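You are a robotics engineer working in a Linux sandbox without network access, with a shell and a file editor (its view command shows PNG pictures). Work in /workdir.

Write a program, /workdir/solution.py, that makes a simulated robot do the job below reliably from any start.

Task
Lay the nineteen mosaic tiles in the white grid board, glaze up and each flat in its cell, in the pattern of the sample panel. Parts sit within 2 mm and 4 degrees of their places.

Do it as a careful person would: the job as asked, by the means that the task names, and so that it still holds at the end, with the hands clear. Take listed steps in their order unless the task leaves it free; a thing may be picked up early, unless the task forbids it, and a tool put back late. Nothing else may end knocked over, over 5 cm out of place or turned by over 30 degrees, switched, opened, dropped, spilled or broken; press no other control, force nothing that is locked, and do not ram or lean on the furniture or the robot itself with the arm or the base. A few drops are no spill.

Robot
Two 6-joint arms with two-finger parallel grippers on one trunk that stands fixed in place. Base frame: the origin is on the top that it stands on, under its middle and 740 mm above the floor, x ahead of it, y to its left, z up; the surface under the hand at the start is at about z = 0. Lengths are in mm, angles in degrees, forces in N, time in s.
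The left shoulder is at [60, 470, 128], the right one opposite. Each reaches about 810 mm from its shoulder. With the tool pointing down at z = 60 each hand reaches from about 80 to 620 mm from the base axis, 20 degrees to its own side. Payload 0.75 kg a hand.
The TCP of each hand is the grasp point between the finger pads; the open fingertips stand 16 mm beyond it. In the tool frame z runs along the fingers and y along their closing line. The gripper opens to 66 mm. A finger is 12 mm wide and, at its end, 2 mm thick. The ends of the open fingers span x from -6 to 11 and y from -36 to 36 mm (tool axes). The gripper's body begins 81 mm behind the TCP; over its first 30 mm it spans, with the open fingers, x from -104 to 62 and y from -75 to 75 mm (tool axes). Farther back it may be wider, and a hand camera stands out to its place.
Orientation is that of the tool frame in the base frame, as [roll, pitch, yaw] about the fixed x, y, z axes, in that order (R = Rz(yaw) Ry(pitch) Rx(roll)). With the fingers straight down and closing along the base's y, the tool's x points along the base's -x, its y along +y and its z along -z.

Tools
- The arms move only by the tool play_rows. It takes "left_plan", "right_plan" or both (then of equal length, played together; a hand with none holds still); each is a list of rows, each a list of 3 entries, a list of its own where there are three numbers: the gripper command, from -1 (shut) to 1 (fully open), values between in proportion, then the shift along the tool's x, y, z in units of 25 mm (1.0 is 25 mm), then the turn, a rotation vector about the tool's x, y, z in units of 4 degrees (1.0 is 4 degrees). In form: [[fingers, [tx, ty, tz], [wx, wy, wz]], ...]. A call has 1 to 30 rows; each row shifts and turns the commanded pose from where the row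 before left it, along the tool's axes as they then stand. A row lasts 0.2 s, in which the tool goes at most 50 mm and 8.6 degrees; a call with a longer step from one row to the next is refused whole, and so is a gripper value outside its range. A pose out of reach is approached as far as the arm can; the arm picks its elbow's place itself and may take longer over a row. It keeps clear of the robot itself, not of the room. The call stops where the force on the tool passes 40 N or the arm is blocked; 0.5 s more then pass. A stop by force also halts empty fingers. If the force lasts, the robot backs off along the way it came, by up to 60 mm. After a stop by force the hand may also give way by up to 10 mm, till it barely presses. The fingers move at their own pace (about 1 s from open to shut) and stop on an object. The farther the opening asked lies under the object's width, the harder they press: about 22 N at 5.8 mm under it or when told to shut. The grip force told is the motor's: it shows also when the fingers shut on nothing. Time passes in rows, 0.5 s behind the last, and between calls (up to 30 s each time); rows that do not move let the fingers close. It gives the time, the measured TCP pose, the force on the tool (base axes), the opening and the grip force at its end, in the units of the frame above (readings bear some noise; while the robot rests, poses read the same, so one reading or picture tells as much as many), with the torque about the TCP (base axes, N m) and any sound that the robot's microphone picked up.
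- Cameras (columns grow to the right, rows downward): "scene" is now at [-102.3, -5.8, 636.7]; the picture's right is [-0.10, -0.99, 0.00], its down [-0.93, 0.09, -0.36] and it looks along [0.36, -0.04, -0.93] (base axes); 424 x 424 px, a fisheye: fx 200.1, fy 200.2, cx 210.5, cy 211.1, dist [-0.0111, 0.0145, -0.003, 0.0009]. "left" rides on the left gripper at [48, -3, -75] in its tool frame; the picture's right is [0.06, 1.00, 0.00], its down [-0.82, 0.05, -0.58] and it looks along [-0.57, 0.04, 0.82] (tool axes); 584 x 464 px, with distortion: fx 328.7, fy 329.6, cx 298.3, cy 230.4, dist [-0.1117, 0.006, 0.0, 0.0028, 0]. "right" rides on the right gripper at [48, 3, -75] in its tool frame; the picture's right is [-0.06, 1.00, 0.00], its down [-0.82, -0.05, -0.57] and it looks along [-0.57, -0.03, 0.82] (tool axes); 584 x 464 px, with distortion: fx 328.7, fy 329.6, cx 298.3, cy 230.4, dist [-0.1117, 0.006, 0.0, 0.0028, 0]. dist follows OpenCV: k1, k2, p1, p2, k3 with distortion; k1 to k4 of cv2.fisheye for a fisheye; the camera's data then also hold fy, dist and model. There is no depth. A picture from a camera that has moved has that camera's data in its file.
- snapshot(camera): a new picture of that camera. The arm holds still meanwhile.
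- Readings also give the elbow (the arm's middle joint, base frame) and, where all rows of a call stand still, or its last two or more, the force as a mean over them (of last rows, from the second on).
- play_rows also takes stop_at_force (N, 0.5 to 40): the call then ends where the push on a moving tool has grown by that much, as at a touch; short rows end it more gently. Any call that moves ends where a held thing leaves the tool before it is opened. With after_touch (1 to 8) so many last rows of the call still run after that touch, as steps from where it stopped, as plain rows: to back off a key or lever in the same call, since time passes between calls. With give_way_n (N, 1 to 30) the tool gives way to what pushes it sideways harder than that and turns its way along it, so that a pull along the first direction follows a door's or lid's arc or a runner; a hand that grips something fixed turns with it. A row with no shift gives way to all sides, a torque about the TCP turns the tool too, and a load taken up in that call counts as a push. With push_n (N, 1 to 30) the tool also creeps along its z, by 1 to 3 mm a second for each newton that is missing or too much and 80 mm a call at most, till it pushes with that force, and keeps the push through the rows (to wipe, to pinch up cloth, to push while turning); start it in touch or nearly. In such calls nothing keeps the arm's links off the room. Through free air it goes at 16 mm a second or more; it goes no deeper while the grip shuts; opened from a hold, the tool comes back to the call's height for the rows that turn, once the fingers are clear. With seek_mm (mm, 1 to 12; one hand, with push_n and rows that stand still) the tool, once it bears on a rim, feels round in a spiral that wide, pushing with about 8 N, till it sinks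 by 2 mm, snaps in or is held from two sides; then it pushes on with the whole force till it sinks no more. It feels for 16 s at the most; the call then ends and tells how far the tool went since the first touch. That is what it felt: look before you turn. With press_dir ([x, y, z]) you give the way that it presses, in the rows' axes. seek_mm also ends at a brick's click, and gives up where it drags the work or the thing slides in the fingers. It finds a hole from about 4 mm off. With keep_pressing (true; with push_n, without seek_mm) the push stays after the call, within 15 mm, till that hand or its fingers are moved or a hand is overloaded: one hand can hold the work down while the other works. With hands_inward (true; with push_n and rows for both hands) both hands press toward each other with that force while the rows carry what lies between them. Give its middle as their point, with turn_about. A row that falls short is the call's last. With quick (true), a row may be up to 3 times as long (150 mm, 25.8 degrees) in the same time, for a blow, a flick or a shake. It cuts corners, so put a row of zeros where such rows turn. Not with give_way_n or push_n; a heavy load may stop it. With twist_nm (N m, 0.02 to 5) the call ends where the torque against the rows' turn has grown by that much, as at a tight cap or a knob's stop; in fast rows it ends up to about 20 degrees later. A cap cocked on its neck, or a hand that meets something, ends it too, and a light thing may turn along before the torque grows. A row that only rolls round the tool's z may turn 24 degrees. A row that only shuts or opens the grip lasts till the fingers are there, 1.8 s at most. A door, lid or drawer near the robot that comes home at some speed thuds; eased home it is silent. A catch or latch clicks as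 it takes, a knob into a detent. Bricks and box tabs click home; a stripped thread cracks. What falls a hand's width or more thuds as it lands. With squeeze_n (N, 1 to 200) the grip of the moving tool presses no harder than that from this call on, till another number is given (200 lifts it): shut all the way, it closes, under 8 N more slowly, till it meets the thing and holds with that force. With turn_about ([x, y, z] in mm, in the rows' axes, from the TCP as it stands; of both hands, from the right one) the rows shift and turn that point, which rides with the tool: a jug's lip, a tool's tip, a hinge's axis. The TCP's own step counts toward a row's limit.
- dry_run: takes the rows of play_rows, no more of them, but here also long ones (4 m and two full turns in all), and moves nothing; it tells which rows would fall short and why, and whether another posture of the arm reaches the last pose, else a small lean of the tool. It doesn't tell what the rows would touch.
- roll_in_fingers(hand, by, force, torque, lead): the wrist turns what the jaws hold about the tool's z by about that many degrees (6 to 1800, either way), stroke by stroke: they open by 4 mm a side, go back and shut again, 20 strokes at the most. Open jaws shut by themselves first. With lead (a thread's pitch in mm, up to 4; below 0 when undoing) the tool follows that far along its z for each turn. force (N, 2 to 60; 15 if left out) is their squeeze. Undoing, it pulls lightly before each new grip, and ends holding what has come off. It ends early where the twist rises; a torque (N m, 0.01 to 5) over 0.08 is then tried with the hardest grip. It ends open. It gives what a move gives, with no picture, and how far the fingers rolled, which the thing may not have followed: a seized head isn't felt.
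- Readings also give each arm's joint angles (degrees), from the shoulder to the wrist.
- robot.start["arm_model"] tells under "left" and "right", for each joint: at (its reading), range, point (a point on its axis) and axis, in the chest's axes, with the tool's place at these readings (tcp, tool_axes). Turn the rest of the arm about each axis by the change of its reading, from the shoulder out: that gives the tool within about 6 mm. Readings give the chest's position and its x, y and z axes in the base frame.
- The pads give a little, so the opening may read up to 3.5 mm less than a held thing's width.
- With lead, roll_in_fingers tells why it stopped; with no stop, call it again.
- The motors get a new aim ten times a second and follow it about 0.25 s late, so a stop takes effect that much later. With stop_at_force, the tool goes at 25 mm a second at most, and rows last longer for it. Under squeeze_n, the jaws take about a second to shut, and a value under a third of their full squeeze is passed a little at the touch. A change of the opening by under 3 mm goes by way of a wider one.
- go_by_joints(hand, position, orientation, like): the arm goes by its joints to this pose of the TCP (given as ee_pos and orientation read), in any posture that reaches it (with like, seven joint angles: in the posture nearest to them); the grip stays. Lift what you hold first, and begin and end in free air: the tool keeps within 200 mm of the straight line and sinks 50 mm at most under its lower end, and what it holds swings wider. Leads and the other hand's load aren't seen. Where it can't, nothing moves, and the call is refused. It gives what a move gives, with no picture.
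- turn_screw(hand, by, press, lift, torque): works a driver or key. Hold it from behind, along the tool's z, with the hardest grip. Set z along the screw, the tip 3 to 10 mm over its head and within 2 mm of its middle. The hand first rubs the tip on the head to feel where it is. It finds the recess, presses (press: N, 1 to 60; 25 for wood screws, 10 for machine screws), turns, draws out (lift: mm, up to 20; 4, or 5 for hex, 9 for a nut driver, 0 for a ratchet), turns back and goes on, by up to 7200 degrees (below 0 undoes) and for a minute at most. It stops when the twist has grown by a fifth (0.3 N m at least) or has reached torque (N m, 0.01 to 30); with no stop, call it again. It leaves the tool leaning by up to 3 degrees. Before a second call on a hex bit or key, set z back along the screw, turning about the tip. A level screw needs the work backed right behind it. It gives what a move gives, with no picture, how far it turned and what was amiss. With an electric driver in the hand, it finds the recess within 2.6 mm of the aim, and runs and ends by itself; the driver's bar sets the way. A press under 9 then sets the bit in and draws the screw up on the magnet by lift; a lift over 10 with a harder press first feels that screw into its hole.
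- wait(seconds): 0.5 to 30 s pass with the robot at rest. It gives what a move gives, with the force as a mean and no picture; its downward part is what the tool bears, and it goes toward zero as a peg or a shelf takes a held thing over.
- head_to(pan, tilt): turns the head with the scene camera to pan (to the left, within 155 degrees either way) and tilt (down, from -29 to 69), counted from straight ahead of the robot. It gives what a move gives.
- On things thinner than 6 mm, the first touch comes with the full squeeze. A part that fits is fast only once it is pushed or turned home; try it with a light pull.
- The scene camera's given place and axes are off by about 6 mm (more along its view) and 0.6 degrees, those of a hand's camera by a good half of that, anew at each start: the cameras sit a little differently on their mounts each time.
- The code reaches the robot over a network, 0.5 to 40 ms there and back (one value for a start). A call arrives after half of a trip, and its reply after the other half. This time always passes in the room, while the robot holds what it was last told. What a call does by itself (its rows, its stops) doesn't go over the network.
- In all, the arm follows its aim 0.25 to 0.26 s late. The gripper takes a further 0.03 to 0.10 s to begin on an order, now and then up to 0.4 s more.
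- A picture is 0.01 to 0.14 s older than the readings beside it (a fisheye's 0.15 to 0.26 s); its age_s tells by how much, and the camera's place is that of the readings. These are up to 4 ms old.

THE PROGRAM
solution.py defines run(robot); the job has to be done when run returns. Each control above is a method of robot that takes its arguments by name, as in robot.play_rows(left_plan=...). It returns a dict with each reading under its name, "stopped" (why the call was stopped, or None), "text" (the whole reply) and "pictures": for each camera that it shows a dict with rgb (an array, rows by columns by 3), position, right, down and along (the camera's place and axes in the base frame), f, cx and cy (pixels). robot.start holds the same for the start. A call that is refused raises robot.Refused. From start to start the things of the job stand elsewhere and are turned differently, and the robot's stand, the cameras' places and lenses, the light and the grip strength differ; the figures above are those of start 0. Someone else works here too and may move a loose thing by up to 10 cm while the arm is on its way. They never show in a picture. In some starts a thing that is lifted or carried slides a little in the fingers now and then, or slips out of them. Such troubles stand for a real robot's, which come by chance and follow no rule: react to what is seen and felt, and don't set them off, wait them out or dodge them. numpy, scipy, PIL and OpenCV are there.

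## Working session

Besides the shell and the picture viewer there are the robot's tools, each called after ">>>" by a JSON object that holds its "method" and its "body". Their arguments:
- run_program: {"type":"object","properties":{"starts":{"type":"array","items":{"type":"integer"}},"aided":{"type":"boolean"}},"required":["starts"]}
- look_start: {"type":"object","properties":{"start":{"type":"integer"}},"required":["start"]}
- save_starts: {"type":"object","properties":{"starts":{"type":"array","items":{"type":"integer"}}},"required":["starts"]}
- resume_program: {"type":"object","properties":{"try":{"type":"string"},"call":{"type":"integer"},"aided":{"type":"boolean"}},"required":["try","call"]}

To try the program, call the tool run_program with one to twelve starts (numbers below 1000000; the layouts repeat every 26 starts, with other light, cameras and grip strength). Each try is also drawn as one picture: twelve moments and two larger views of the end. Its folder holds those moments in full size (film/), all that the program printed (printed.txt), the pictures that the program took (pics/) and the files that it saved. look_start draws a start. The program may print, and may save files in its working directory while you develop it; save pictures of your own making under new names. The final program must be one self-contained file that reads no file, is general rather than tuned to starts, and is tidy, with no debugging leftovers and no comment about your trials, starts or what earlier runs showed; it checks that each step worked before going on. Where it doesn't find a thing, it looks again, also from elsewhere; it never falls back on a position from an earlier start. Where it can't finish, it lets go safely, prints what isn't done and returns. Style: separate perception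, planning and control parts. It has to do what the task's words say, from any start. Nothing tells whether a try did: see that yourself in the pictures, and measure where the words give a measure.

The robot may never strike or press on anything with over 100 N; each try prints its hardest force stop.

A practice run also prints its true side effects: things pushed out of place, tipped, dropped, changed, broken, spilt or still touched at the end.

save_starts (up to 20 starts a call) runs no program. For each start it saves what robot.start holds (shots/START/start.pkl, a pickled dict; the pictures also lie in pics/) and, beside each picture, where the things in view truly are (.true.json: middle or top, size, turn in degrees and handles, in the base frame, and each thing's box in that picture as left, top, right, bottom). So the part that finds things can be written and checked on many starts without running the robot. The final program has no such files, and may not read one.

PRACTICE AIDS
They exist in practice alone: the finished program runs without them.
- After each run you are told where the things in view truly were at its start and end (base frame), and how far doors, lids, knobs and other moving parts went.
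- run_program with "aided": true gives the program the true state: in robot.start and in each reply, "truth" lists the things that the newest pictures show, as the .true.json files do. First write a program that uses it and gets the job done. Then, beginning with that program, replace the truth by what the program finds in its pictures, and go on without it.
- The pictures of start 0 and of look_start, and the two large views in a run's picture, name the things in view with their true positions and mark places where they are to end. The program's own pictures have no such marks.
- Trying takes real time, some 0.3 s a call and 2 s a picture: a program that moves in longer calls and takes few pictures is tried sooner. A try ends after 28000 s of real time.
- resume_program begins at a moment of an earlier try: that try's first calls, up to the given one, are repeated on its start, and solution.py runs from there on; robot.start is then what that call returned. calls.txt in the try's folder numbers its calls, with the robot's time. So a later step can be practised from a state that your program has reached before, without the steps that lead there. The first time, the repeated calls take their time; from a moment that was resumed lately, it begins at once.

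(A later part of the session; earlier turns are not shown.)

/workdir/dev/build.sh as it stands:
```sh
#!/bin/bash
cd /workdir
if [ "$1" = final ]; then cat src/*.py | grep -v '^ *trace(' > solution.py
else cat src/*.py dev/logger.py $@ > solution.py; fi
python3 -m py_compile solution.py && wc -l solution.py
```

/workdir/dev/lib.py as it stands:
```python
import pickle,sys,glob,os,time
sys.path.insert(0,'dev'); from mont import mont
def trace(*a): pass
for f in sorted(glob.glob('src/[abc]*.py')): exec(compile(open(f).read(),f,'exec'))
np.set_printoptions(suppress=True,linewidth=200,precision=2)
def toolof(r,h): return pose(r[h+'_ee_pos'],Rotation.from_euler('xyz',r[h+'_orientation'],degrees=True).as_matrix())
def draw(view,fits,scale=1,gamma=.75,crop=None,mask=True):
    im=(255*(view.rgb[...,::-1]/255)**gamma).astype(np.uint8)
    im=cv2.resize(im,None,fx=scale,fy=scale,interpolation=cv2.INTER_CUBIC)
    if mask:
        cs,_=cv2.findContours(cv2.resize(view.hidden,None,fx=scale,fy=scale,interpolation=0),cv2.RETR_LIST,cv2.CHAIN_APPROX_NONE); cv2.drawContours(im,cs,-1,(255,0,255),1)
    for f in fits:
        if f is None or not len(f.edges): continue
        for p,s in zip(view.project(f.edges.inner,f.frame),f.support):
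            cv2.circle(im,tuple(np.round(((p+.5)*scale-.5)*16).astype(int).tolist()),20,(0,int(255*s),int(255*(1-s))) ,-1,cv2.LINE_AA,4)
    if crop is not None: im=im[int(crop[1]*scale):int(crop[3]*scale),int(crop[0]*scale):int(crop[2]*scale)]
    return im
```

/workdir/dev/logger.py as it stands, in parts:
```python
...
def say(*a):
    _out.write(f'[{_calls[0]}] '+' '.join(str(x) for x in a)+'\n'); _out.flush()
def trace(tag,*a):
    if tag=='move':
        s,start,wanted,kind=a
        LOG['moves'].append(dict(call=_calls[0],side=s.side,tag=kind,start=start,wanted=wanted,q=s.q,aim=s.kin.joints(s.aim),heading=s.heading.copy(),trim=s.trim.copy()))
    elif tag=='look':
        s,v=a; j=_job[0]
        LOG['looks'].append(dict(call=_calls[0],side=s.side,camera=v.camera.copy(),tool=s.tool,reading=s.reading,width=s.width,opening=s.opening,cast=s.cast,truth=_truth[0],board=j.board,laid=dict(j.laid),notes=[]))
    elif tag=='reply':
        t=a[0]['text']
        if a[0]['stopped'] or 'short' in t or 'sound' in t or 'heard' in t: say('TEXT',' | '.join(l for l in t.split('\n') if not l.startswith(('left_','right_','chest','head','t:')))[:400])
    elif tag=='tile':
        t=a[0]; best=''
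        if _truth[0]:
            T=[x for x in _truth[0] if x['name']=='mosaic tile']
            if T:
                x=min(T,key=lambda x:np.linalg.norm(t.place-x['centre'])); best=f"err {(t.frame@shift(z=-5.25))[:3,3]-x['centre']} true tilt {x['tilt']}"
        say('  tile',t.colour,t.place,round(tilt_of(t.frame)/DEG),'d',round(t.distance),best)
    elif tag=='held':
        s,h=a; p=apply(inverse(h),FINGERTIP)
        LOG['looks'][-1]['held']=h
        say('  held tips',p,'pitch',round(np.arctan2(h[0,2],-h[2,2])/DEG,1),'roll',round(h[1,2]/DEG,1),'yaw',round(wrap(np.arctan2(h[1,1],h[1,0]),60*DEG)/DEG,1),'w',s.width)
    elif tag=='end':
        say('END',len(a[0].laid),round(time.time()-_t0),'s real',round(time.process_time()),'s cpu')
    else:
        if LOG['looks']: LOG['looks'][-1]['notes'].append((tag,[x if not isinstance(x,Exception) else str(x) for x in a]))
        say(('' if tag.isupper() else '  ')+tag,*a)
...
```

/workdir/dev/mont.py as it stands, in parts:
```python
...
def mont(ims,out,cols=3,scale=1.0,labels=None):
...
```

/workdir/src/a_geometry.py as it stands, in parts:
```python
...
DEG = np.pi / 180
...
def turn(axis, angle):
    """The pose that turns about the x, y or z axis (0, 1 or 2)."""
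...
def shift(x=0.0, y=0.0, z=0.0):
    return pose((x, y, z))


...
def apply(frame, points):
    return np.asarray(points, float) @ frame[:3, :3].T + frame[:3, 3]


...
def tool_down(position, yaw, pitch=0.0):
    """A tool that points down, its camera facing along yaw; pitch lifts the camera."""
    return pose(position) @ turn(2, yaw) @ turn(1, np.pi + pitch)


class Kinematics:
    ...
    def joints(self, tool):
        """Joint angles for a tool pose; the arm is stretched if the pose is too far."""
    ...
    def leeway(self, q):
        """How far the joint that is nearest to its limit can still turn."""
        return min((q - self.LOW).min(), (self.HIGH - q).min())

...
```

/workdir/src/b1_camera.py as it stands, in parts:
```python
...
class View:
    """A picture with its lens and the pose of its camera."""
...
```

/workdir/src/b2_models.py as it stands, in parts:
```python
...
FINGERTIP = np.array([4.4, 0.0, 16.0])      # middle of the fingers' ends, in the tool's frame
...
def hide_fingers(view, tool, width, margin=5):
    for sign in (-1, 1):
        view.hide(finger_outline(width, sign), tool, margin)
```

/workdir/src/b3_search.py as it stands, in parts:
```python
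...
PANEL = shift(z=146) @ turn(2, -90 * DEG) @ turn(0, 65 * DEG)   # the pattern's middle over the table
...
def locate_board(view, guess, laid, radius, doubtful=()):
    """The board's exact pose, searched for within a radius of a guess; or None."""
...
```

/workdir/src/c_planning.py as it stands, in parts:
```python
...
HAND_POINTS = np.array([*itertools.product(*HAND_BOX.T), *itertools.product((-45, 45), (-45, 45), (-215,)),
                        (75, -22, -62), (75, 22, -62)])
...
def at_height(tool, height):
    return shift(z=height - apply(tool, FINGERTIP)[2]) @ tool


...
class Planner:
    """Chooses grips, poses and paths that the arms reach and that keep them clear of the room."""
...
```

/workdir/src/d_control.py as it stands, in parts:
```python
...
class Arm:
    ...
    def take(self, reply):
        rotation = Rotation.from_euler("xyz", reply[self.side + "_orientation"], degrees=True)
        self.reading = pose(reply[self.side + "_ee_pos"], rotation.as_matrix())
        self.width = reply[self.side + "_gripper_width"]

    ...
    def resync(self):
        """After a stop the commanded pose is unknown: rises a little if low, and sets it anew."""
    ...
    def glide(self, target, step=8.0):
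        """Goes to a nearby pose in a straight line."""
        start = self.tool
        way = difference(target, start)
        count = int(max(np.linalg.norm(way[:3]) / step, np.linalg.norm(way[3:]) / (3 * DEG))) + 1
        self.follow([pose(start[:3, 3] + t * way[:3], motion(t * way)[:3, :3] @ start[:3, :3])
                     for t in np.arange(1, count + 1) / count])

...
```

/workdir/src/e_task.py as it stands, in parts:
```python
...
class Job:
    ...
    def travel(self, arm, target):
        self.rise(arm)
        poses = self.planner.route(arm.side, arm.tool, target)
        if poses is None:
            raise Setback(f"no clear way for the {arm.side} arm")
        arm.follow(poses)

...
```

```bash
cd /workdir && cat runs/008_start1/out.txt | cut -c1-190
```

```text
[0]   anchor left [  6.  -31.2   0.  110.8  -0.  100.4   6. ]
[1]   anchor right [ -6.  -31.2   0.  110.8   0.  100.4  -6. ]
[4]   sample gbgbwwbgwowgbwwbgbg [310.   85.   17.5] 90.0 [554.  91. 146.]
[6]   board fit 0.95 307 rival -0.2 offset 21.0
[6]   calibrated right 0.1 [-0.6 -0.3 -0.   3.6  0.2 -1.5 -0.2 -0.   0. ] [309.   96.2  17.5] 89.6 [ 2.2 -2.4 -3.3]
[9]   board fit 0.93 163 rival -0.15 offset 3.6
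[9]   calibrated right 0.9 [-1.1 -0.6  0.5  3.6 -0.  -2.7 -0.3  0.4  0.1] [311.4  94.3  17.5] 90.3 [ 2.2 -2.4 -3.3]
[11]   board fit 0.95 283 rival -0.19 offset 1.5
[11]   calibrated right 1.2 [-0.9 -0.7  0.5  3.5  0.1 -2.3  0.1  0.3  0.2] [310.5  94.4  17.5] 90.1 [ 2.3 -2.4 -3.2]
[13]   board fit 0.94 293 rival -0.14 offset 3.2
[13]   calibrated right 2.3 [-0.9 -0.7  0.   3.5  0.3 -2.4  1.   0.   0. ] [311.   95.1  17.5] 90.1 [ 2.2 -2.4 -3.2]
[15]   board fit 0.95 152 rival -0.12 offset 1.9
[15]   calibrated right 3.4 [-1.  -0.8  0.2  3.6  0.2 -2.6  1.   0.1 -0.1] [311.4  95.   17.5] 90.2 [ 2.2 -2.4 -3.2]
[17]   board fit 0.93 265 rival -0.18 offset 1.6
[17]   calibrated right 3.3 [-0.9 -0.2 -0.3  3.5  0.3 -2.4  0.2 -0.1 -0. ] [312.   97.3  17.5] 90.1 [ 2.2 -2.4 -3.3]
[19]   anchor right [ -5.3 -31.8   0.  111.3  -3.7 100.3  -3.8]
[22]   board fit 0.94 305 rival -0.18 offset 8.2
[22]   calibrated left 3.2 [ 1.2 -0.4  0.1 -1.3  0.6 -0.1 -0.2  0.  -0. ] [315.5  95.6  17.5] 89.8 [ 0.9 -1.1 -1.1]
[25]   board fit 0.95 217 rival -0.07 offset 3.5
[25]   calibrated left 4.0 [ 1.1 -0.4 -0.  -1.5  0.8 -0.2  0.5 -0.1 -0.1] [315.   94.7  17.5] 89.9 [ 0.8 -1.1 -0.8]
[27]   board fit 0.89 192 rival -0.07 offset 1.7
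[27]   calibrated left 4.6 [ 1.2 -0.2 -0.3 -1.7  1.  -0.3  0.3 -0.2 -0.1] [314.4  94.2  17.5] 90.0 [ 0.9 -1.1 -0.9]
[29]   board fit 0.94 260 rival -0.18 offset 2.3
[29]   calibrated left 4.7 [ 1.  -0.8  0.3 -1.7  0.8 -0.7  1.   0.   0.1] [312.6  94.9  17.5] 90.2 [ 0.9 -1.1 -0.9]
[31]   board fit 0.98 277 rival -0.21 offset 2.4
[31]   calibrated left 5.2 [ 1.1 -0.5  0.1 -1.8  0.8 -0.6  0.7 -0.   0.2] [312.9  94.1  17.5] 90.2 [ 0.8 -1.1 -0.9]
[33]   board fit 0.95 243 rival -0.09 offset 1.0
[33]   calibrated left 5.1 [ 1.1 -0.6  0.1 -1.9  0.8 -0.6  0.7  0.   0.3] [312.6  94.2  17.5] 90.2 [ 0.9 -1.  -1. ]
[36]   board fit 0.95 311 rival -0.2 offset 1.1
[36]   tile green [ 405.5 -121.8   15.1] 0 d 486 err [134.5   9.3 -10.1] true tilt 0
[36]   tile white [485.  351.9  12.5] 1 d 423 err [-4.1  2.   2.3] true tilt 0
[36]   tile white [381.4 298.2  28.3] 0 d 344 err [-3.6  1.2  3. ] true tilt 0
[38]   board fit 0.96 88 rival -0.2 offset 2.4
[38]   tile white [478.9 352.4  17.9] 1 d 421 err [-10.2   2.5   7.7] true tilt 0
[38]   tile white [378.3 299.9  31.2] 1 d 364 err [-6.7  2.9  6. ] true tilt 0
[38]   tile blue [368.3 415.2  22.9] 1 d 356 err [109.2   5.3  -2.4] true tilt 0
[38]   tile white [254.8 410.7  24.3] 0 d 321 err [-4.2  0.7 -0.9] true tilt 0
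[38]   tile blue [270.  573.   18.3] 20 d 376 err [-5.   2.2 -1.7] true tilt 20
[38]   tile white [147.7 336.6  16.1] 21 d 337 err [-4.1 -0.   6.2] true tilt 0
[38]   tile white [176.5 573.2  27.3] 17 d 366 err [-4.4 -5.3  9.3] true tilt 17
[38]   tile white [466.7 124.3  21. ] 37 d 488 err [  78.5 -173.5   -3.2] true tilt 0
[38]   tile green [480.6 438.    9.5] 0 d 429 err [-4.4  3.  -0.8] true tilt 0
[40]   board fit 0.99 26 rival -0.33 offset 1.6
[40]   tile green [369.6 598.9  10.3] 0 d 341 err [ 94.6  29.9 -10. ] true tilt 20
[40]   tile white [381.1 298.3  27.3] 1 d 363 err [-3.9  1.2  2.1] true tilt 0
[40]   tile blue [367.5 411.9  18.5] 1 d 324 err [108.5   1.9  -6.7] true tilt 0
[40]   tile blue [268.2 573.1  14.6] 18 d 333 err [-6.8  2.4 -5.4] true tilt 20
[40]   tile green [482.2 436.    7.6] 0 d 361 err [-2.8  1.1 -2.7] true tilt 0
[42]   board fit 0.98 57 rival -0.24 offset 2.2
[42]   tile white [481.7 354.8  18.4] 36 d 310 err [-5.1  2.7  9.1] true tilt 0
[42]   tile green [480.7 437.2  10.6] 0 d 315 err [-4.3  2.2  0.3] true tilt 0
[44]   board fit 0.94 230 rival -0.07 offset 0.5
[44]   tile blue [ 275.9 -232.7   14.8] 0 d 451 err [   5.  -101.6  -10.4] true tilt 0
[44]   tile green [ 406.7 -116.2   17.6] 0 d 422 err [135.6  14.9  -7.6] true tilt 0
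[44]   tile green [ 274.4 -136.9   15.7] 0 d 386 err [ 3.4 -5.9 -9.5] true tilt 0
[44]   tile blue [ 188.9 -109.3   22.6] 1 d 355 err [-0.1 -1.3 -2.6] true tilt 0
[44]   tile white [ 414.8 -258.    24.8] 0 d 507 err [ 0.8  2.  -0.5] true tilt 0
[45]   anchor left [  5.1 -31.4   0.  110.9   1.7  99.8   6.8]
[48]   board fit 0.85 34 rival -0.11 offset 1.5
[48]   tile blue [ 562.3 -110.1   16. ] 18 d 385 err [-0.4  3.9 -3. ] true tilt 20
[48]   tile orange [ 540.7 -247.5   25. ] 0 d 337 err [-0.3  2.5 -0.2] true tilt 0
[48]   tile white [ 412.9 -258.8   24. ] 0 d 306 err [-1.1  1.2 -1.2] true tilt 0
[48]   tile green [ 454.7 -372.1   18. ] 21 d 337 err [-0.3  0.9 -0.9] true tilt 20
[48]   tile green [ 267.4 -128.6   22.2] 0 d 359 err [-3.6  2.4 -3.1] true tilt 0
[50]   board fit 0.0 0 rival 0.0 offset 0.0
[50]   tile orange [ 541.8 -244.2   24.1] 0 d 447 err [ 0.8  5.8 -1.2] true tilt 0
[50]   tile green [ 455.8 -369.6   15. ] 21 d 377 err [ 1.1  3.2 -3.9] true tilt 20
[50]   tile white [ 412.2 -256.3   24.9] 0 d 377 err [-1.7  3.7 -0.3] true tilt 0
[50]   tile blue [ 283.6 -404.5   10.6] 0 d 331 err [-2.4  2.5  0.3] true tilt 0
[50]   tile green [ 138.7 -290.7    9.4] 1 d 375 err [-3.3  2.3 -0.9] true tilt 0
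[50]   searched 20 {}
[50] MOVE 0 left green [369.6 598.9  10.3] tilt 0 pitch 0 cell 18 cost 0.5
[51]   anchor right [ -5.  -31.2   0.  110.6  -3.3 100.1  -3.5]
[54]   tile green [370.7 598.3  12. ] 1 d 162 err [95.6 29.3 -8.3] true tilt 20
[54]   aim 2.2 2.2 [0.4 0.3 0.2 0.2 0.8 0.8] 0
[56]   near [-1.7 -0.4 12. ] 1.3 [371.1 598.1  11.8]
[59]   settled 2 0.97 [-0.4  0.2 -0.7  0.3 -0.1  0. ]
[60]   opening 0 50.3
[62]   held fit 0.96 32
[62]   held tips [-0.1 -1.6 -6. ] pitch -0.9 roll 0.2 yaw 0.0 w 50.3
[64]   held fit 0.98 32
[64]   held tips [-0.1 -1.7 -6. ] pitch -1.5 roll -0.4 yaw -0.2 w 50.3
[64]   board fit 0.93 165 rival -0.14 offset 0.7
[64]   board [312.9  93.7  17. ] 90.21 0.26
[64]   lay 0 [-0.5  0.3 31.2  1.  -0.4 -0.2] 4.6
[71]   settled 6 1.48 [-0.5  0.2  0.1  0.4 -0.3  0.2]
[72]   held fit 0.95 32
[72]   held tips [-0.1 -1.9 -6.2] pitch -1.5 roll -0.1 yaw -0.2 w 50.3
[72]   board fit 0.93 151 rival -0.14 offset 0.4
[72]   board [312.7  94.   17.4] 90.02 0.31
[72]   lay 1 [ 0.1 -1.2 -0.3 -0.5  0.6 -0.1] 4.9
[74]   settled 2 0.7 [ 0.1 -0.2  0.3  0.3 -0.6 -0.4]
[75]   held fit 0.94 32
[75]   held tips [-0.2 -2.  -6.5] pitch -1.7 roll 0.3 yaw -0.0 w 50.3
[75]   board fit 0.93 145 rival -0.15 offset 0.4
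[75]   board [312.6  93.8  17.5] 89.81 0.23
[75]   lay 2 [-0.1 -0.1 -0.2 -0.3  1.1  0.3] 5.1
[76]   opening 55.5 55.9
[79]   board fit 0.93 190 rival -0.14 offset 0.4
[79]   board [312.7  93.8  17.4] 90.21 0.27
[79]   seating 18 green [-0.8 -0.3 -0.7] [ 0.8 -0.5 -0.5] 0.98
[79] MOVE 1 left blue [268.2 573.1  14.6] tilt 18 pitch 10 cell 17 cost -0.8
[81]   tile blue [270.9 570.1  20.2] 10 d 160 err [-3.7  0.3  0. ] true tilt 20
[81]   aim 0.1 0.1 [0.8 0.7 0.1 0.8 0.8 0.8] 0
[83]   near [-2.6 -4.4  9.7] 21.9 [271.4 571.4  20.2]
[85]   near [-0.2  1.  11.2] 19.3 [271.3 570.8  20.6]
[89]   settled 3 0.77 [ 0.4 -0.6  0.5  0.2 -0.4  0.3]
[90]   opening 0 50.1
[92]   held fit 0.92 32
[92]   held tips [-0.2 -0.7 -5.4] pitch 9.6 roll 0.4 yaw -0.1 w 50.1
[94]   held fit 0.94 32
[94]   held tips [ 0.  -0.9 -5.6] pitch 9.3 roll -0.3 yaw -0.1 w 50.1
[94]   board fit 0.92 116 rival -0.18 offset 0.3
[94]   board [312.8  93.8  17.3] 90.25 0.25
[94]   lay 0 [-0.4 -0.8 35.2  0.2 -0.5  0. ] 4.9
[98]   settled 3 1.0 [-0.2  0.  -0.6  0.6 -0.   0.2]
[99]   held fit 0.92 32
[99]   held tips [-0.3 -1.1 -5.2] pitch 13.0 roll 1.6 yaw 0.1 w 50.1
[99]   board fit 0.91 92 rival -0.12 offset 0.2
[99]   board [313.   93.6  17. ] 90.28 0.19
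[99]   lay 1 [ 0.3 -0.1 -0.1 -5.   0.  -0.4] 4.8
[104]   settled 5 0.94 [0.3 0.1 0.1 1.  0.  0.2]
[105]   held fit 0.94 32
[105]   held tips [-0.4 -1.  -5.2] pitch 12.6 roll 2.7 yaw 0.3 w 50.1
[105]   board fit 0.92 78 rival -0.13 offset 0.5
[105]   board [313.1  93.   16.7] 90.39 0.15
[105]   lay 2 [-0.1 -0.8  0.3 -1.3  1.3 -0.5] 4.7
[111]   settled 6 1.59 [ 0.1 -0.5 -0.6  1.3 -1.4 -0.1]
[112]   held fit 0.91 32
[112]   held tips [-0.5 -0.9 -5.2] pitch 11.6 roll 2.9 yaw 0.4 w 50.1
[112]   board fit 0.92 78 rival -0.14 offset 0.1
[112]   board [313.1  93.1  16.7] 90.41 0.15
[112]   lay 3 [-0.1 -0.6  0.7 -0.6  2.1 -0.1] 4.7
[113]   opening 55.5 55.6
[116]   board fit 0.92 141 rival -0.15 offset 0.8
[116]   board [312.9  94.1  17.5] 90.16 0.26
[116]   seating 17 blue [-0.9 -0.3 -0.4] [-0.4 -0.4  0.1] 0.89
[116] MOVE 2 left blue [367.5 411.9  18.5] tilt 1 pitch 0 cell 15 cost -0.5
[118]   tile blue [368.8 413.5  18.5] 11 d 163 err [110.1   2.6  -6.7] true tilt 0
[118]   aim 0.4 0.4 [0.  0.5 0.1 0.1 0.1 0.2] 0
[120]   near [-3.3  2.3  3.8] 1.4 [368.9 412.7  24.6]
[122]   settled 1 0.68 [-0.6  0.8  0.5  0.3 -0.1 -0.3]
[123]   opening 0 49.9
[125]   held fit 0.97 32
[125]   held tips [ 0.  -2.9 -7.7] pitch -0.6 roll 1.7 yaw 0.2 w 49.9
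[127]   held fit 0.94 32
[127]   held tips [-0.2 -2.9 -7.9] pitch 0.0 roll -0.7 yaw -0.4 w 49.9
[127]   board fit 0.92 111 rival -0.24 offset 0.7
[127]   board [312.8  93.8  17.3] 90.26 0.29
[127]   lay 0 [-0.6  0.4 34.4  2.8 -0.4  0.5] 6.4
[134]   settled 6 2.1 [ 0.3 -0.7 -0.7 -0.3 -1.2  0.1]
[135]   held fit 0.89 32
[135]   held tips [ 0.5 -3.3 -7.6] pitch 2.8 roll -2.7 yaw -0.5 w 49.9
[135]   board fit 0.85 93 rival -0.28 offset 0.4
[135]   board [313.2  93.7  17.3] 90.25 0.25
[135]   lay 1 [-1.2 -0.1  0.3  2.4 -1.6 -0. ] 6.3
[138]   settled 3 0.77 [-0.  -0.2 -0.  -0.6 -0.7 -0. ]
[139]   held fit 0.84 32
[139]   held tips [  0.4  -4.8 -10.3] pitch -4.0 roll -3.4 yaw -1.8 w 49.9
[139]   board fit 0.86 95 rival -0.27 offset 0.9
[139]   board [313.5  93.6  16.4] 90.24 0.16
[139]   lay 2 [-0.3  0.3  3.4  1.3  7.6  0.9] 7.0
[141]   settled 0 0.34 [ 0.5  0.2  0.1  0.1 -0.3  0. ]
[142]   held fit 0.95 32
[142]   held tips [-0.3 -3.1 -8.2] pitch -0.8 roll -1.2 yaw -0.8 w 49.9
[142]   board fit 0.87 109 rival -0.25 offset 0.9
[142]   board [313.1  93.7  17.3] 90.22 0.2
[142]   lay 3 [ 1.4  0.8 11.1 -2.3 -3.1 -0.9] 6.8
[144]   settled 1 0.98 [ 0.1 -0.2  0.6 -0.2 -0.6 -0. ]
[145]   held fit 0.92 32
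[145]   held tips [-0.2 -3.2 -8.1] pitch -1.3 roll -0.2 yaw -0.5 w 49.9
[145]   board fit 0.86 94 rival -0.27 offset 0.9
[145]   board [313.   93.5  16.5] 90.29 0.26
[145]   lay 4 [-0.   0.4 -0.  -0.8  1.  -0.3] 6.7
[146]   opening 55.5 55.9
[149]   board fit 0.87 150 rival -0.2 offset 0.7
[149]   board [313.2  93.6  17. ] 90.32 0.17
[149]   seating 15 blue [1.5 1.5 4.2] [ 1.7  3.3 -0.5] 0.93
[149] MOVE 3 left green [480.7 437.2  10.6] tilt 0 pitch 0 cell 16 cost 1.8
[151]   tile green [481.9 437.7  11.3] 1 d 167 err [-3.   2.7  1.1] true tilt 0
[151]   aim 2.2 2.2 [0.1 0.1 0.4 0.5 0.8 0. ] 2
[153]   near [ 0.7 -0.  13.4] 0.7 [481.9 437.8  11.2]
[156]   settled 2 0.7 [-0.9  0.4 -0.4 -0.1  1.1  0.1]
[157]   opening 0 50.0
[159]   held fit 0.99 30
[159]   held tips [ 0.5  0.1 -5. ] pitch -1.4 roll -0.2 yaw 0.1 w 50.0
[162]   held fit 0.98 30
[162]   held tips [ 0.4  0.1 -5. ] pitch -0.8 roll -0.5 yaw 0.1 w 50.0
[162]   board fit 0.87 177 rival -0.22 offset 0.9
[162]   board [312.2  93.7  16.8] 90.14 0.47
[162]   lay 0 [ 1.5  0.6 34.1 -1.   0.8  0.2] 4.0
[169]   settled 6 1.17 [-0.2  0.2  0.7 -0.1 -0.7 -0.2]
[170]   held fit 0.96 31
[170]   held tips [ 0.5  0.3 -5.6] pitch -0.6 roll 1.1 yaw 0.5 w 50.0
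[170]   board fit 0.85 153 rival -0.19 offset 0.5
[170]   board [312.4  93.4  16.7] 90.09 0.2
[170]   lay 1 [-1.9 -0.7 -0.   2.   1.1 -0.3] 4.1
[176]   settled 6 1.96 [-0.5 -0.4  0.1 -2.2 -0.8  0. ]
[177]   held fit 0.95 31
[177]   held tips [ 0.5  0.3 -5.7] pitch -0.8 roll 1.2 yaw 0.6 w 50.0
[177]   board fit 0.86 152 rival -0.2 offset 0.2
[177]   board [312.4  93.5  16.9] 90.06 0.23
[177]   lay 2 [-1.2 -0.5 -0.1  2.4  0.7 -0.1] 4.3
[183]   settled 6 2.04 [-0.7 -0.3 -0.5 -0.8  0.8 -0.1]
[184]   held fit 0.94 31
[184]   held tips [ 0.5  0.3 -5.6] pitch -0.5 roll 1.2 yaw 0.7 w 50.0
[184]   board fit 0.86 156 rival -0.19 offset 0.3
[184]   board [312.4  93.1  17.1] 90.08 0.14
[184]   lay 3 [-1.2 -0.5  0.6  0.9 -0.5 -0.1] 4.1
[190]   settled 6 1.28 [ 0.3  0.3 -0.6 -0.9  0.5 -0.1]
[191]   held fit 0.95 31
[191]   held tips [ 0.5  0.3 -5.7] pitch -0.9 roll 1.2 yaw 0.6 w 50.0
[191]   board fit 0.86 158 rival -0.18 offset 0.4
[191]   board [312.3  93.4  16.7] 90.02 0.26
[191]   lay 4 [-1.9 -1.4  0.8  0.8 -0.7  0.2] 4.3
[197]   settled 6 1.19 [-0.1  0.4 -0.6 -0.8  0.8 -0.2]
[198]   held fit 0.94 31
[198]   held tips [ 0.5  0.3 -5.7] pitch -0.8 roll 1.1 yaw 0.5 w 50.0
[198]   board fit 0.86 157 rival -0.18 offset 0.3
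[198]   board [312.5  93.7  16.5] 90.04 0.29
[198]   lay 5 [-1.9 -1.5  0.3  0.8 -0.6  0.2] 4.2
[204]   settled 6 1.24 [-0.   0.3 -0.4 -1.1  0.9  0. ]
[205]   held fit 0.96 31
[205]   held tips [ 0.5  0.3 -5.7] pitch -0.7 roll 1.2 yaw 0.6 w 50.0
[205]   board fit 0.85 155 rival -0.18 offset 0.3
[205]   board [312.6  93.4  16.7] 90.06 0.23
[205]   lay 6 [-1.6 -0.8  0.3  1.3 -0.8 -0.2] 4.2
[211]   settled 6 2.22 [-0.2  0.   1.3 -2.   1.2  0. ]
[212]   held fit 0.94 31
[212]   held tips [ 0.6  0.3 -5.7] pitch -0.7 roll 1.4 yaw 0.5 w 50.0
[212]   board fit 0.85 156 rival -0.17 offset 0.6
[212]   board [312.4  93.7  16.1] 89.97 0.43
[212]   lay 7 [-1.3 -0.7 -1.   2.1 -1.1  0. ] 4.3
[218]   settled 6 2.34 [ 0.2 -0.2 -0.4 -2.4  1.4 -0.2]
[218] SETBACK a tile doesn't come to rest over its place
[218] END 3 279 s real 42 s cpu
```

```bash
cd /workdir && cat >> dev/lib.py <<'E'
import json
def load(run):
    return pickle.load(open(f'runs/{run}/log.pkl','rb'))
def view_of(run,x):
    b=f"runs/{run}/pics/{x['call']:03d}_{x['side']}"; j=json.load(open(b+'.json')); j=j.get('camera',j) if isinstance(j.get('camera'),dict) else j
    j['rgb']=cv2.imread(b+'.png')[...,::-1]; v=View(j); v.camera=x['camera'].copy(); hide_fingers(v,x['tool'],x['width']); return v
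def look(L,call): return [x for x in L['looks'] if x['call']==call][0]
E
cat runs/008_start1/pics/149_left.json | tr -d ' \n' | cut -c1-400; python3 - <<'E'
exec(open('/workdir/dev/lib.py').read())
R='008_start1'; L=load(R)
ims=[]
for c in (145,149,212):
    v=view_of(R,look(L,c)); ims.append(draw(v,[],3,crop=(130,0,430,260),mask=False))
v=view_of(R,look(L,120)); ims.append(draw(v,[],3,crop=(150,60,450,320),mask=False))
mont(ims,'v/a.png',2,1)
E
```

```text
{"position":[375.1,454.3,148.8],"right":[0.9906,-0.1353,0.0193],"down":[-0.1218,-0.8092,0.5747],"along":[-0.0621,-0.5716,-0.8182],"f":328.7,"cx":298.3,"cy":230.4,"fy":329.6,"dist":[-0.1117,0.006,0.0,0.0028,0],"model":"radial","age_s":0.111}Traceback (most recent call last):
  File "<stdin>", line 5, in <module>
  File "<string>", line 22, in view_of
FileNotFoundError: [Errno 2] No such file or directory: 'runs/008_start1/pics/145_left.json'
```

View /workdir/v/a.png

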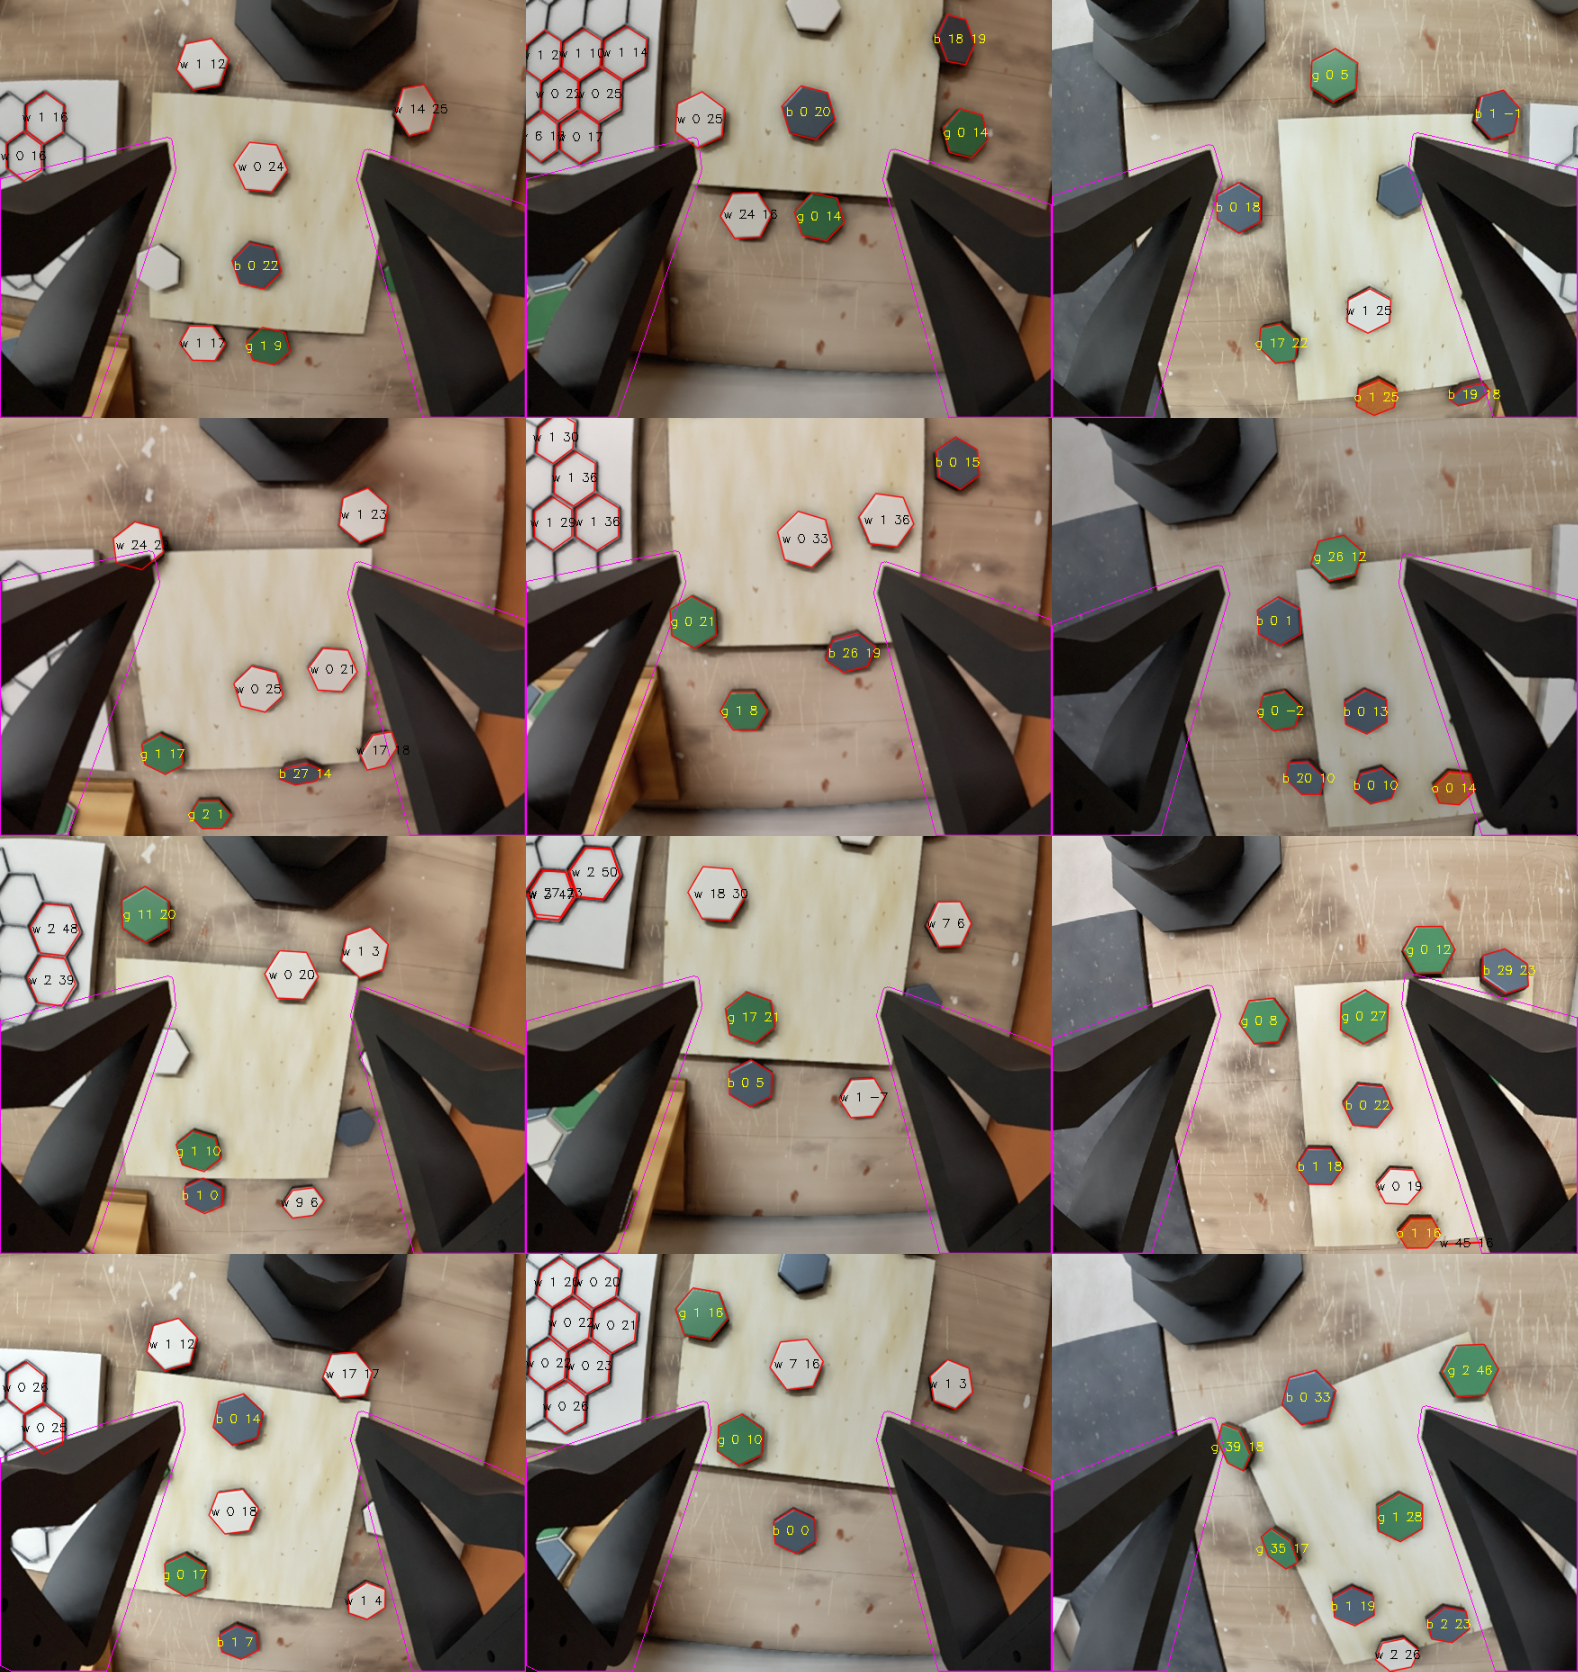

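```bash
cd /workdir && ls runs/008_start1/pics | grep png | tr '\n' ' '; du -sh runs/008_start1; df -h /workdir | tail -1
python3 - <<'E'
s=open('/workdir/dev/logger.py').read()
s=s.replace("laid=dict(j.laid),notes=[]))","laid=dict(j.laid),notes=[],lens=dict(f=v.focal[0],fy=v.focal[1],cx=v.centre[0],cy=v.centre[1],dist=v.distortion),png=cv2.imencode('.png',v.rgb.astype(np.uint8))[1].tobytes()))")
open('/workdir/dev/logger.py','w').write(s)
s=open('/workdir/dev/lib.py').read()
s=s.replace("def view_of(run,x):\n","""def view_of(run,x):
    if 'png' in x:
        j=dict(x['lens'],rgb=cv2.imdecode(np.frombuffer(x['png'],np.uint8),1),position=np.zeros(3),right=[1,0,0],down=[0,1,0],along=[0,0,1]); v=View(j); v.camera=x['camera'].copy(); hide_fingers(v,x['tool'],x['width']); return v
""")
open('/workdir/dev/lib.py','w').write(s)
E
rm v/a.png; python3 - <<'E'
exec(open('/workdir/dev/lib.py').read())
R='008_start1'; L=load(R)
have=[x['call'] for x in L['looks'] if os.path.exists(f"runs/{R}/pics/{x['call']:03d}_{x['side']}.png")]
ims=[]
for c in (149,max(have)):
    v=view_of(R,look(L,c)); ims.append(draw(v,[],3,crop=(130,0,430,260),mask=False))
mont(ims,'v/a.png',2,1)
E
```

```text
000_left.png 000_right.png 000_scene.png 004_scene.png 007_right.png 011_right.png 014_right.png 017_right.png 020_right.png 022_right.png 029_left.png 033_left.png 036_left.png 039_left.png 042_left.png 044_left.png 048_left.png 051_left.png 053_left.png 056_left.png 058_left.png 063_right.png 066_right.png 071_left.png 073_left.png 080_left.png 082_left.png 091_left.png 094_left.png 099_left.png 101_left.png 103_left.png 106_left.png 113_left.png 116_left.png 121_left.png 127_left.png 135_left.png 139_left.png 142_left.png 144_left.png 149_left.png 152_left.png 160_left.png 164_left.png 168_left.png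 171_left.png 175_left.png 177_left.png 180_left.png 186_left.png 190_left.png 198_left.png 206_left.png 213_left.png 220_left.png 228_left.png 235_left.png 242_left.png 22M	runs/008_start1
/dev/vda        252G  1.8G   80G   3% /
```

View /workdir/v/a.png

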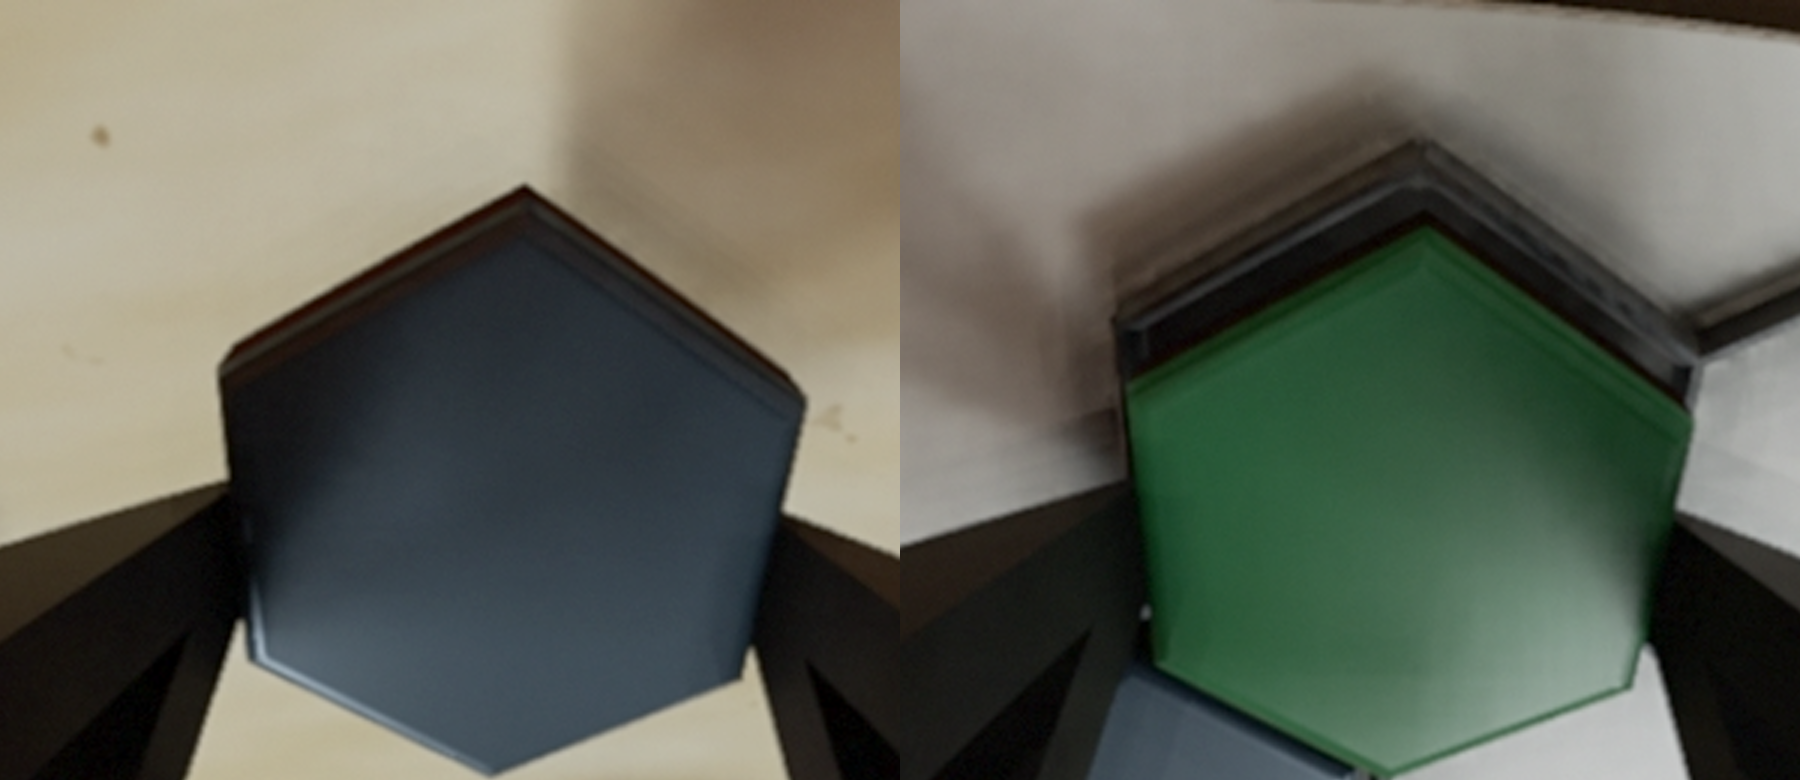

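```bash
cd /workdir && sed -n '146,151p' runs/008_start1/calls.txt; cat > dev/exp5.py <<'E'
def _run(robot):
    job=Job(robot); arm=job.arms['left']; job.active='left'
    arm.errors=np.array([1.1,-.6,.1,-1.9,.8,-.6,.7,0,.3])*DEG; arm.mount=shift(-.9,1.1,.9)@arm.given_mount
    job.board=shift(312.8,93.8,17.5)@turn(2,90.2*DEG); job.laid={18:'green',17:'blue'}
    job.planner=Planner({s:a.kin for s,a in job.arms.items()},shift(554,91)@PANEL)
    arm.resync()
    for target,yaw,pitch,d in (((361,176,26),-60,-30,125),((313,176,20),-60,-32,125),((313,176,20),-30,-32,125),((361,176,26),-30,-32,125),((361,176,26),-60,0,110),((361,176,26),-30,20,110),((259,410,25),-1,-34,120),((259,410,25),-31,-34,120)):
        T=tool_down(target,yaw*DEG,pitch*DEG)@shift(.72*d-48 if 0 else -8,0,-16-(d-100))
        T=tool_down(target,yaw*DEG,pitch*DEG)@shift(d*np.sin(45*DEG if pitch<-10 else 25*DEG)-48,0,75-d*np.cos(45*DEG if pitch<-10 else 25*DEG))
        tip=apply(T,FINGERTIP)[2]
        if tip<40: T=at_height(T,40)
        say(T[:3,3],tip,arm.kin.leeway(arm.kin.joints(T))/DEG,apply(T,HAND_POINTS)[:,2].min())
        if arm.kin.leeway(arm.kin.joints(T))<0: continue
        job.travel(arm,shift(z=30)@T); arm.glide(T); v=arm.look(); locate_board(v,job.board,job.laid,10,[15]); arm.glide(shift(z=30)@T)
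E
dev/build.sh dev/exp5.py
```

```text
146 243.2 s play_rows
147 244.5 s play_rows
148 246.0 s play_rows
149 246.1 s snapshot
150 250.2 s play_rows
151 250.2 s snapshot
1585 solution.py
```

>>> {"method": "resume_program", "body": {"try": "008_start1", "call": 149}}

```text
start 1: the program crashed; ended at 247 s after 0 calls; force stops 0; side effects: none; picture: runs/009_start1/film.png
truly, at the start (base frame, mm): grid board middle [313.0, 93.0, 10.0], turned -90.0 degrees; mosaic tile middle [455.0, -371.0, 14.0], turned 79.0 degrees; mosaic tile middle [275.0, 569.0, 15.0], turned -116.0 degrees; mosaic tile middle [485.0, 435.0, 5.0], turned -10.0 degrees; mosaic tile middle [189.0, -108.0, 20.0], turned 76.0 degrees; mosaic tile middle [259.0, 410.0, 20.0], turned -121.0 degrees; mosaic tile middle [385.0, 297.0, 20.0], turned 28.0 degrees; mosaic tile middle [286.0, -407.0, 5.0], turned -95.0 degrees; mosaic tile middle [271.0, -131.0, 20.0], turned 16.0 degrees; mosaic tile middle [489.0, 350.0, 5.0], turned -114.0 degrees; mosaic tile middle [541.0, -250.0, 20.0], turned 143.0 degrees; mosaic tile middle [150.0, 336.0, 5.0], turned -47.0 degrees; mosaic tile middle [142.0, -293.0, 5.0], turned 86.0 degrees; mosaic tile middle [561.0, -114.0, 14.0], turned -171.0 degrees; mosaic tile middle [414.0, -260.0, 20.0], turned -153.0 degrees; mosaic tile middle [181.0, 577.0, 13.0], turned 77.0 degrees
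truly, at the end (base frame, mm): grid board middle [313.0, 93.0, 10.0], turned -90.0 degrees; mosaic tile middle [455.0, -371.0, 14.0], turned 79.0 degrees; mosaic tile middle [361.0, 176.0, 21.0], turned -90.0 degrees; mosaic tile middle [485.0, 435.0, 5.0], turned -10.0 degrees; mosaic tile middle [189.0, -108.0, 20.0], turned 76.0 degrees; mosaic tile middle [259.0, 410.0, 20.0], turned -121.0 degrees; mosaic tile middle [385.0, 297.0, 20.0], turned 28.0 degrees; mosaic tile middle [286.0, -407.0, 5.0], turned -95.0 degrees; mosaic tile middle [271.0, -131.0, 20.0], turned 16.0 degrees; mosaic tile middle [541.0, -250.0, 20.0], turned 143.0 degrees; mosaic tile middle [150.0, 336.0, 5.0], turned -47.0 degrees; mosaic tile middle [142.0, -293.0, 5.0], turned 86.0 degrees; mosaic tile middle [561.0, -114.0, 14.0], turned -171.0 degrees; mosaic tile middle [414.0, -260.0, 20.0], turned -153.0 degrees; mosaic tile middle [181.0, 577.0, 13.0], turned 77.0 degrees; mosaic tile middle [272.0, -223.0, 20.0], turned 142.0 degrees
Traceback (most recent call last):
  File "solution.py", line 1569, in run
    try: _run(_Robot(robot))
         ~~~~^^^^^^^^^^^^^^^
  File "solution.py", line 1573, in _run
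    job=Job(robot); arm=job.arms['left']; job.active='left'
  File "solution.py", line 1565, in _ji
    def _ji(self,r): _job[0]=self; _init(self,r)
                                   ~~~~~^^^^^^^^
  File "solution.py", line 1178, in __init__
    self.arms = {side: Arm(robot, side) for side in SIDES}
                       ~~~^^^^^^^^^^^^^
  File "solution.py", line 1017, in __init__
    self.given_mount = inverse(self.reading) @ View(robot.start["pictures"][side]).camera
                                                    ~~~~~~~~~~~~~~~~~~~~~~~^^^^^^
KeyError: 'right'
```

```bash
cd /workdir && wc -l src/* && python3 - <<'E'
s=open('dev/exp5.py').read()
s=s.replace("    job=Job(robot); arm","    robot.start=pickle.load(open('/workdir/shots/1/start.pkl','rb'))\n    job=Job(robot); job.arms['left'].take(robot.wait(seconds=.5)); arm")
open('dev/exp5.py','w').write(s)
E
dev/build.sh dev/exp5.py
```

```text
  158 src/a_geometry.py
  195 src/b1_camera.py
  141 src/b2_models.py
  285 src/b3_search.py
  214 src/c_planning.py
  169 src/d_control.py
  357 src/e_task.py
 1519 total
1586 solution.py
```

>>> {"method": "resume_program", "body": {"try": "008_start1", "call": 149}}

```text
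start 1: the program crashed; ended at 295 s after 35 calls; force stops 0; side effects: none; picture: runs/010_start1/film.png
truly, at the start (base frame, mm): grid board middle [313.0, 93.0, 10.0], turned -90.0 degrees; mosaic tile middle [455.0, -371.0, 14.0], turned 79.0 degrees; mosaic tile middle [275.0, 569.0, 15.0], turned -116.0 degrees; mosaic tile middle [485.0, 435.0, 5.0], turned -10.0 degrees; mosaic tile middle [189.0, -108.0, 20.0], turned 76.0 degrees; mosaic tile middle [259.0, 410.0, 20.0], turned -121.0 degrees; mosaic tile middle [385.0, 297.0, 20.0], turned 28.0 degrees; mosaic tile middle [286.0, -407.0, 5.0], turned -95.0 degrees; mosaic tile middle [271.0, -131.0, 20.0], turned 16.0 degrees; mosaic tile middle [489.0, 350.0, 5.0], turned -114.0 degrees; mosaic tile middle [541.0, -250.0, 20.0], turned 143.0 degrees; mosaic tile middle [150.0, 336.0, 5.0], turned -47.0 degrees; mosaic tile middle [142.0, -293.0, 5.0], turned 86.0 degrees; mosaic tile middle [561.0, -114.0, 14.0], turned -171.0 degrees; mosaic tile middle [414.0, -260.0, 20.0], turned -153.0 degrees; mosaic tile middle [181.0, 577.0, 13.0], turned 77.0 degrees
truly, at the end (base frame, mm): grid board middle [313.0, 93.0, 10.0], turned -90.0 degrees; mosaic tile middle [455.0, -371.0, 14.0], turned 79.0 degrees; mosaic tile middle [361.0, 176.0, 21.0], turned -90.0 degrees; mosaic tile middle [485.0, 435.0, 5.0], turned -10.0 degrees; mosaic tile middle [189.0, -108.0, 20.0], turned 76.0 degrees; mosaic tile middle [259.0, 410.0, 20.0], turned -121.0 degrees; mosaic tile middle [385.0, 297.0, 20.0], turned 28.0 degrees; mosaic tile middle [286.0, -407.0, 5.0], turned -95.0 degrees; mosaic tile middle [271.0, -131.0, 20.0], turned 16.0 degrees; mosaic tile middle [489.0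, 350.0, 5.0], turned -114.0 degrees; mosaic tile middle [541.0, -250.0, 20.0], turned 143.0 degrees; mosaic tile middle [150.0, 336.0, 5.0], turned -47.0 degrees; mosaic tile middle [142.0, -293.0, 5.0], turned 86.0 degrees; mosaic tile middle [561.0, -114.0, 14.0], turned -171.0 degrees; mosaic tile middle [414.0, -260.0, 20.0], turned -153.0 degrees; mosaic tile middle [181.0, 577.0, 13.0], turned 77.0 degrees
Traceback (most recent call last):
  File "solution.py", line 1569, in run
    try: _run(_Robot(robot))
         ~~~~^^^^^^^^^^^^^^^
  File "solution.py", line 1586, in _run
    job.travel(arm,shift(z=30)@T); arm.glide(T); v=arm.look(); locate_board(v,job.board,job.laid,10,[15]); arm.glide(shift(z=30)@T)
                                   ~~~~~~~~~^^^
  File "solution.py", line 1115, in glide
    self.follow([pose(start[:3, 3] + t * way[:3], motion(t * way)[:3, :3] @ start[:3, :3])
    ~~~~~~~~~~~^^^^^^^^^^^^^^^^^^^^^^^^^^^^^^^^^^^^^^^^^^^^^^^^^^^^^^^^^^^^^^^^^^^^^^^^^^^
  File "solution.py", line 1107, in follow
    self.play(aims + aims[-1:])
    ~~~~~~~~~^^^^^^^^^^^^^^^^^^
  File "solution.py", line 1087, in play
    raise Setback(f"the {self.side} arm fell short of its aim")
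<run_path>.Setback: the left arm fell short of its aim
```

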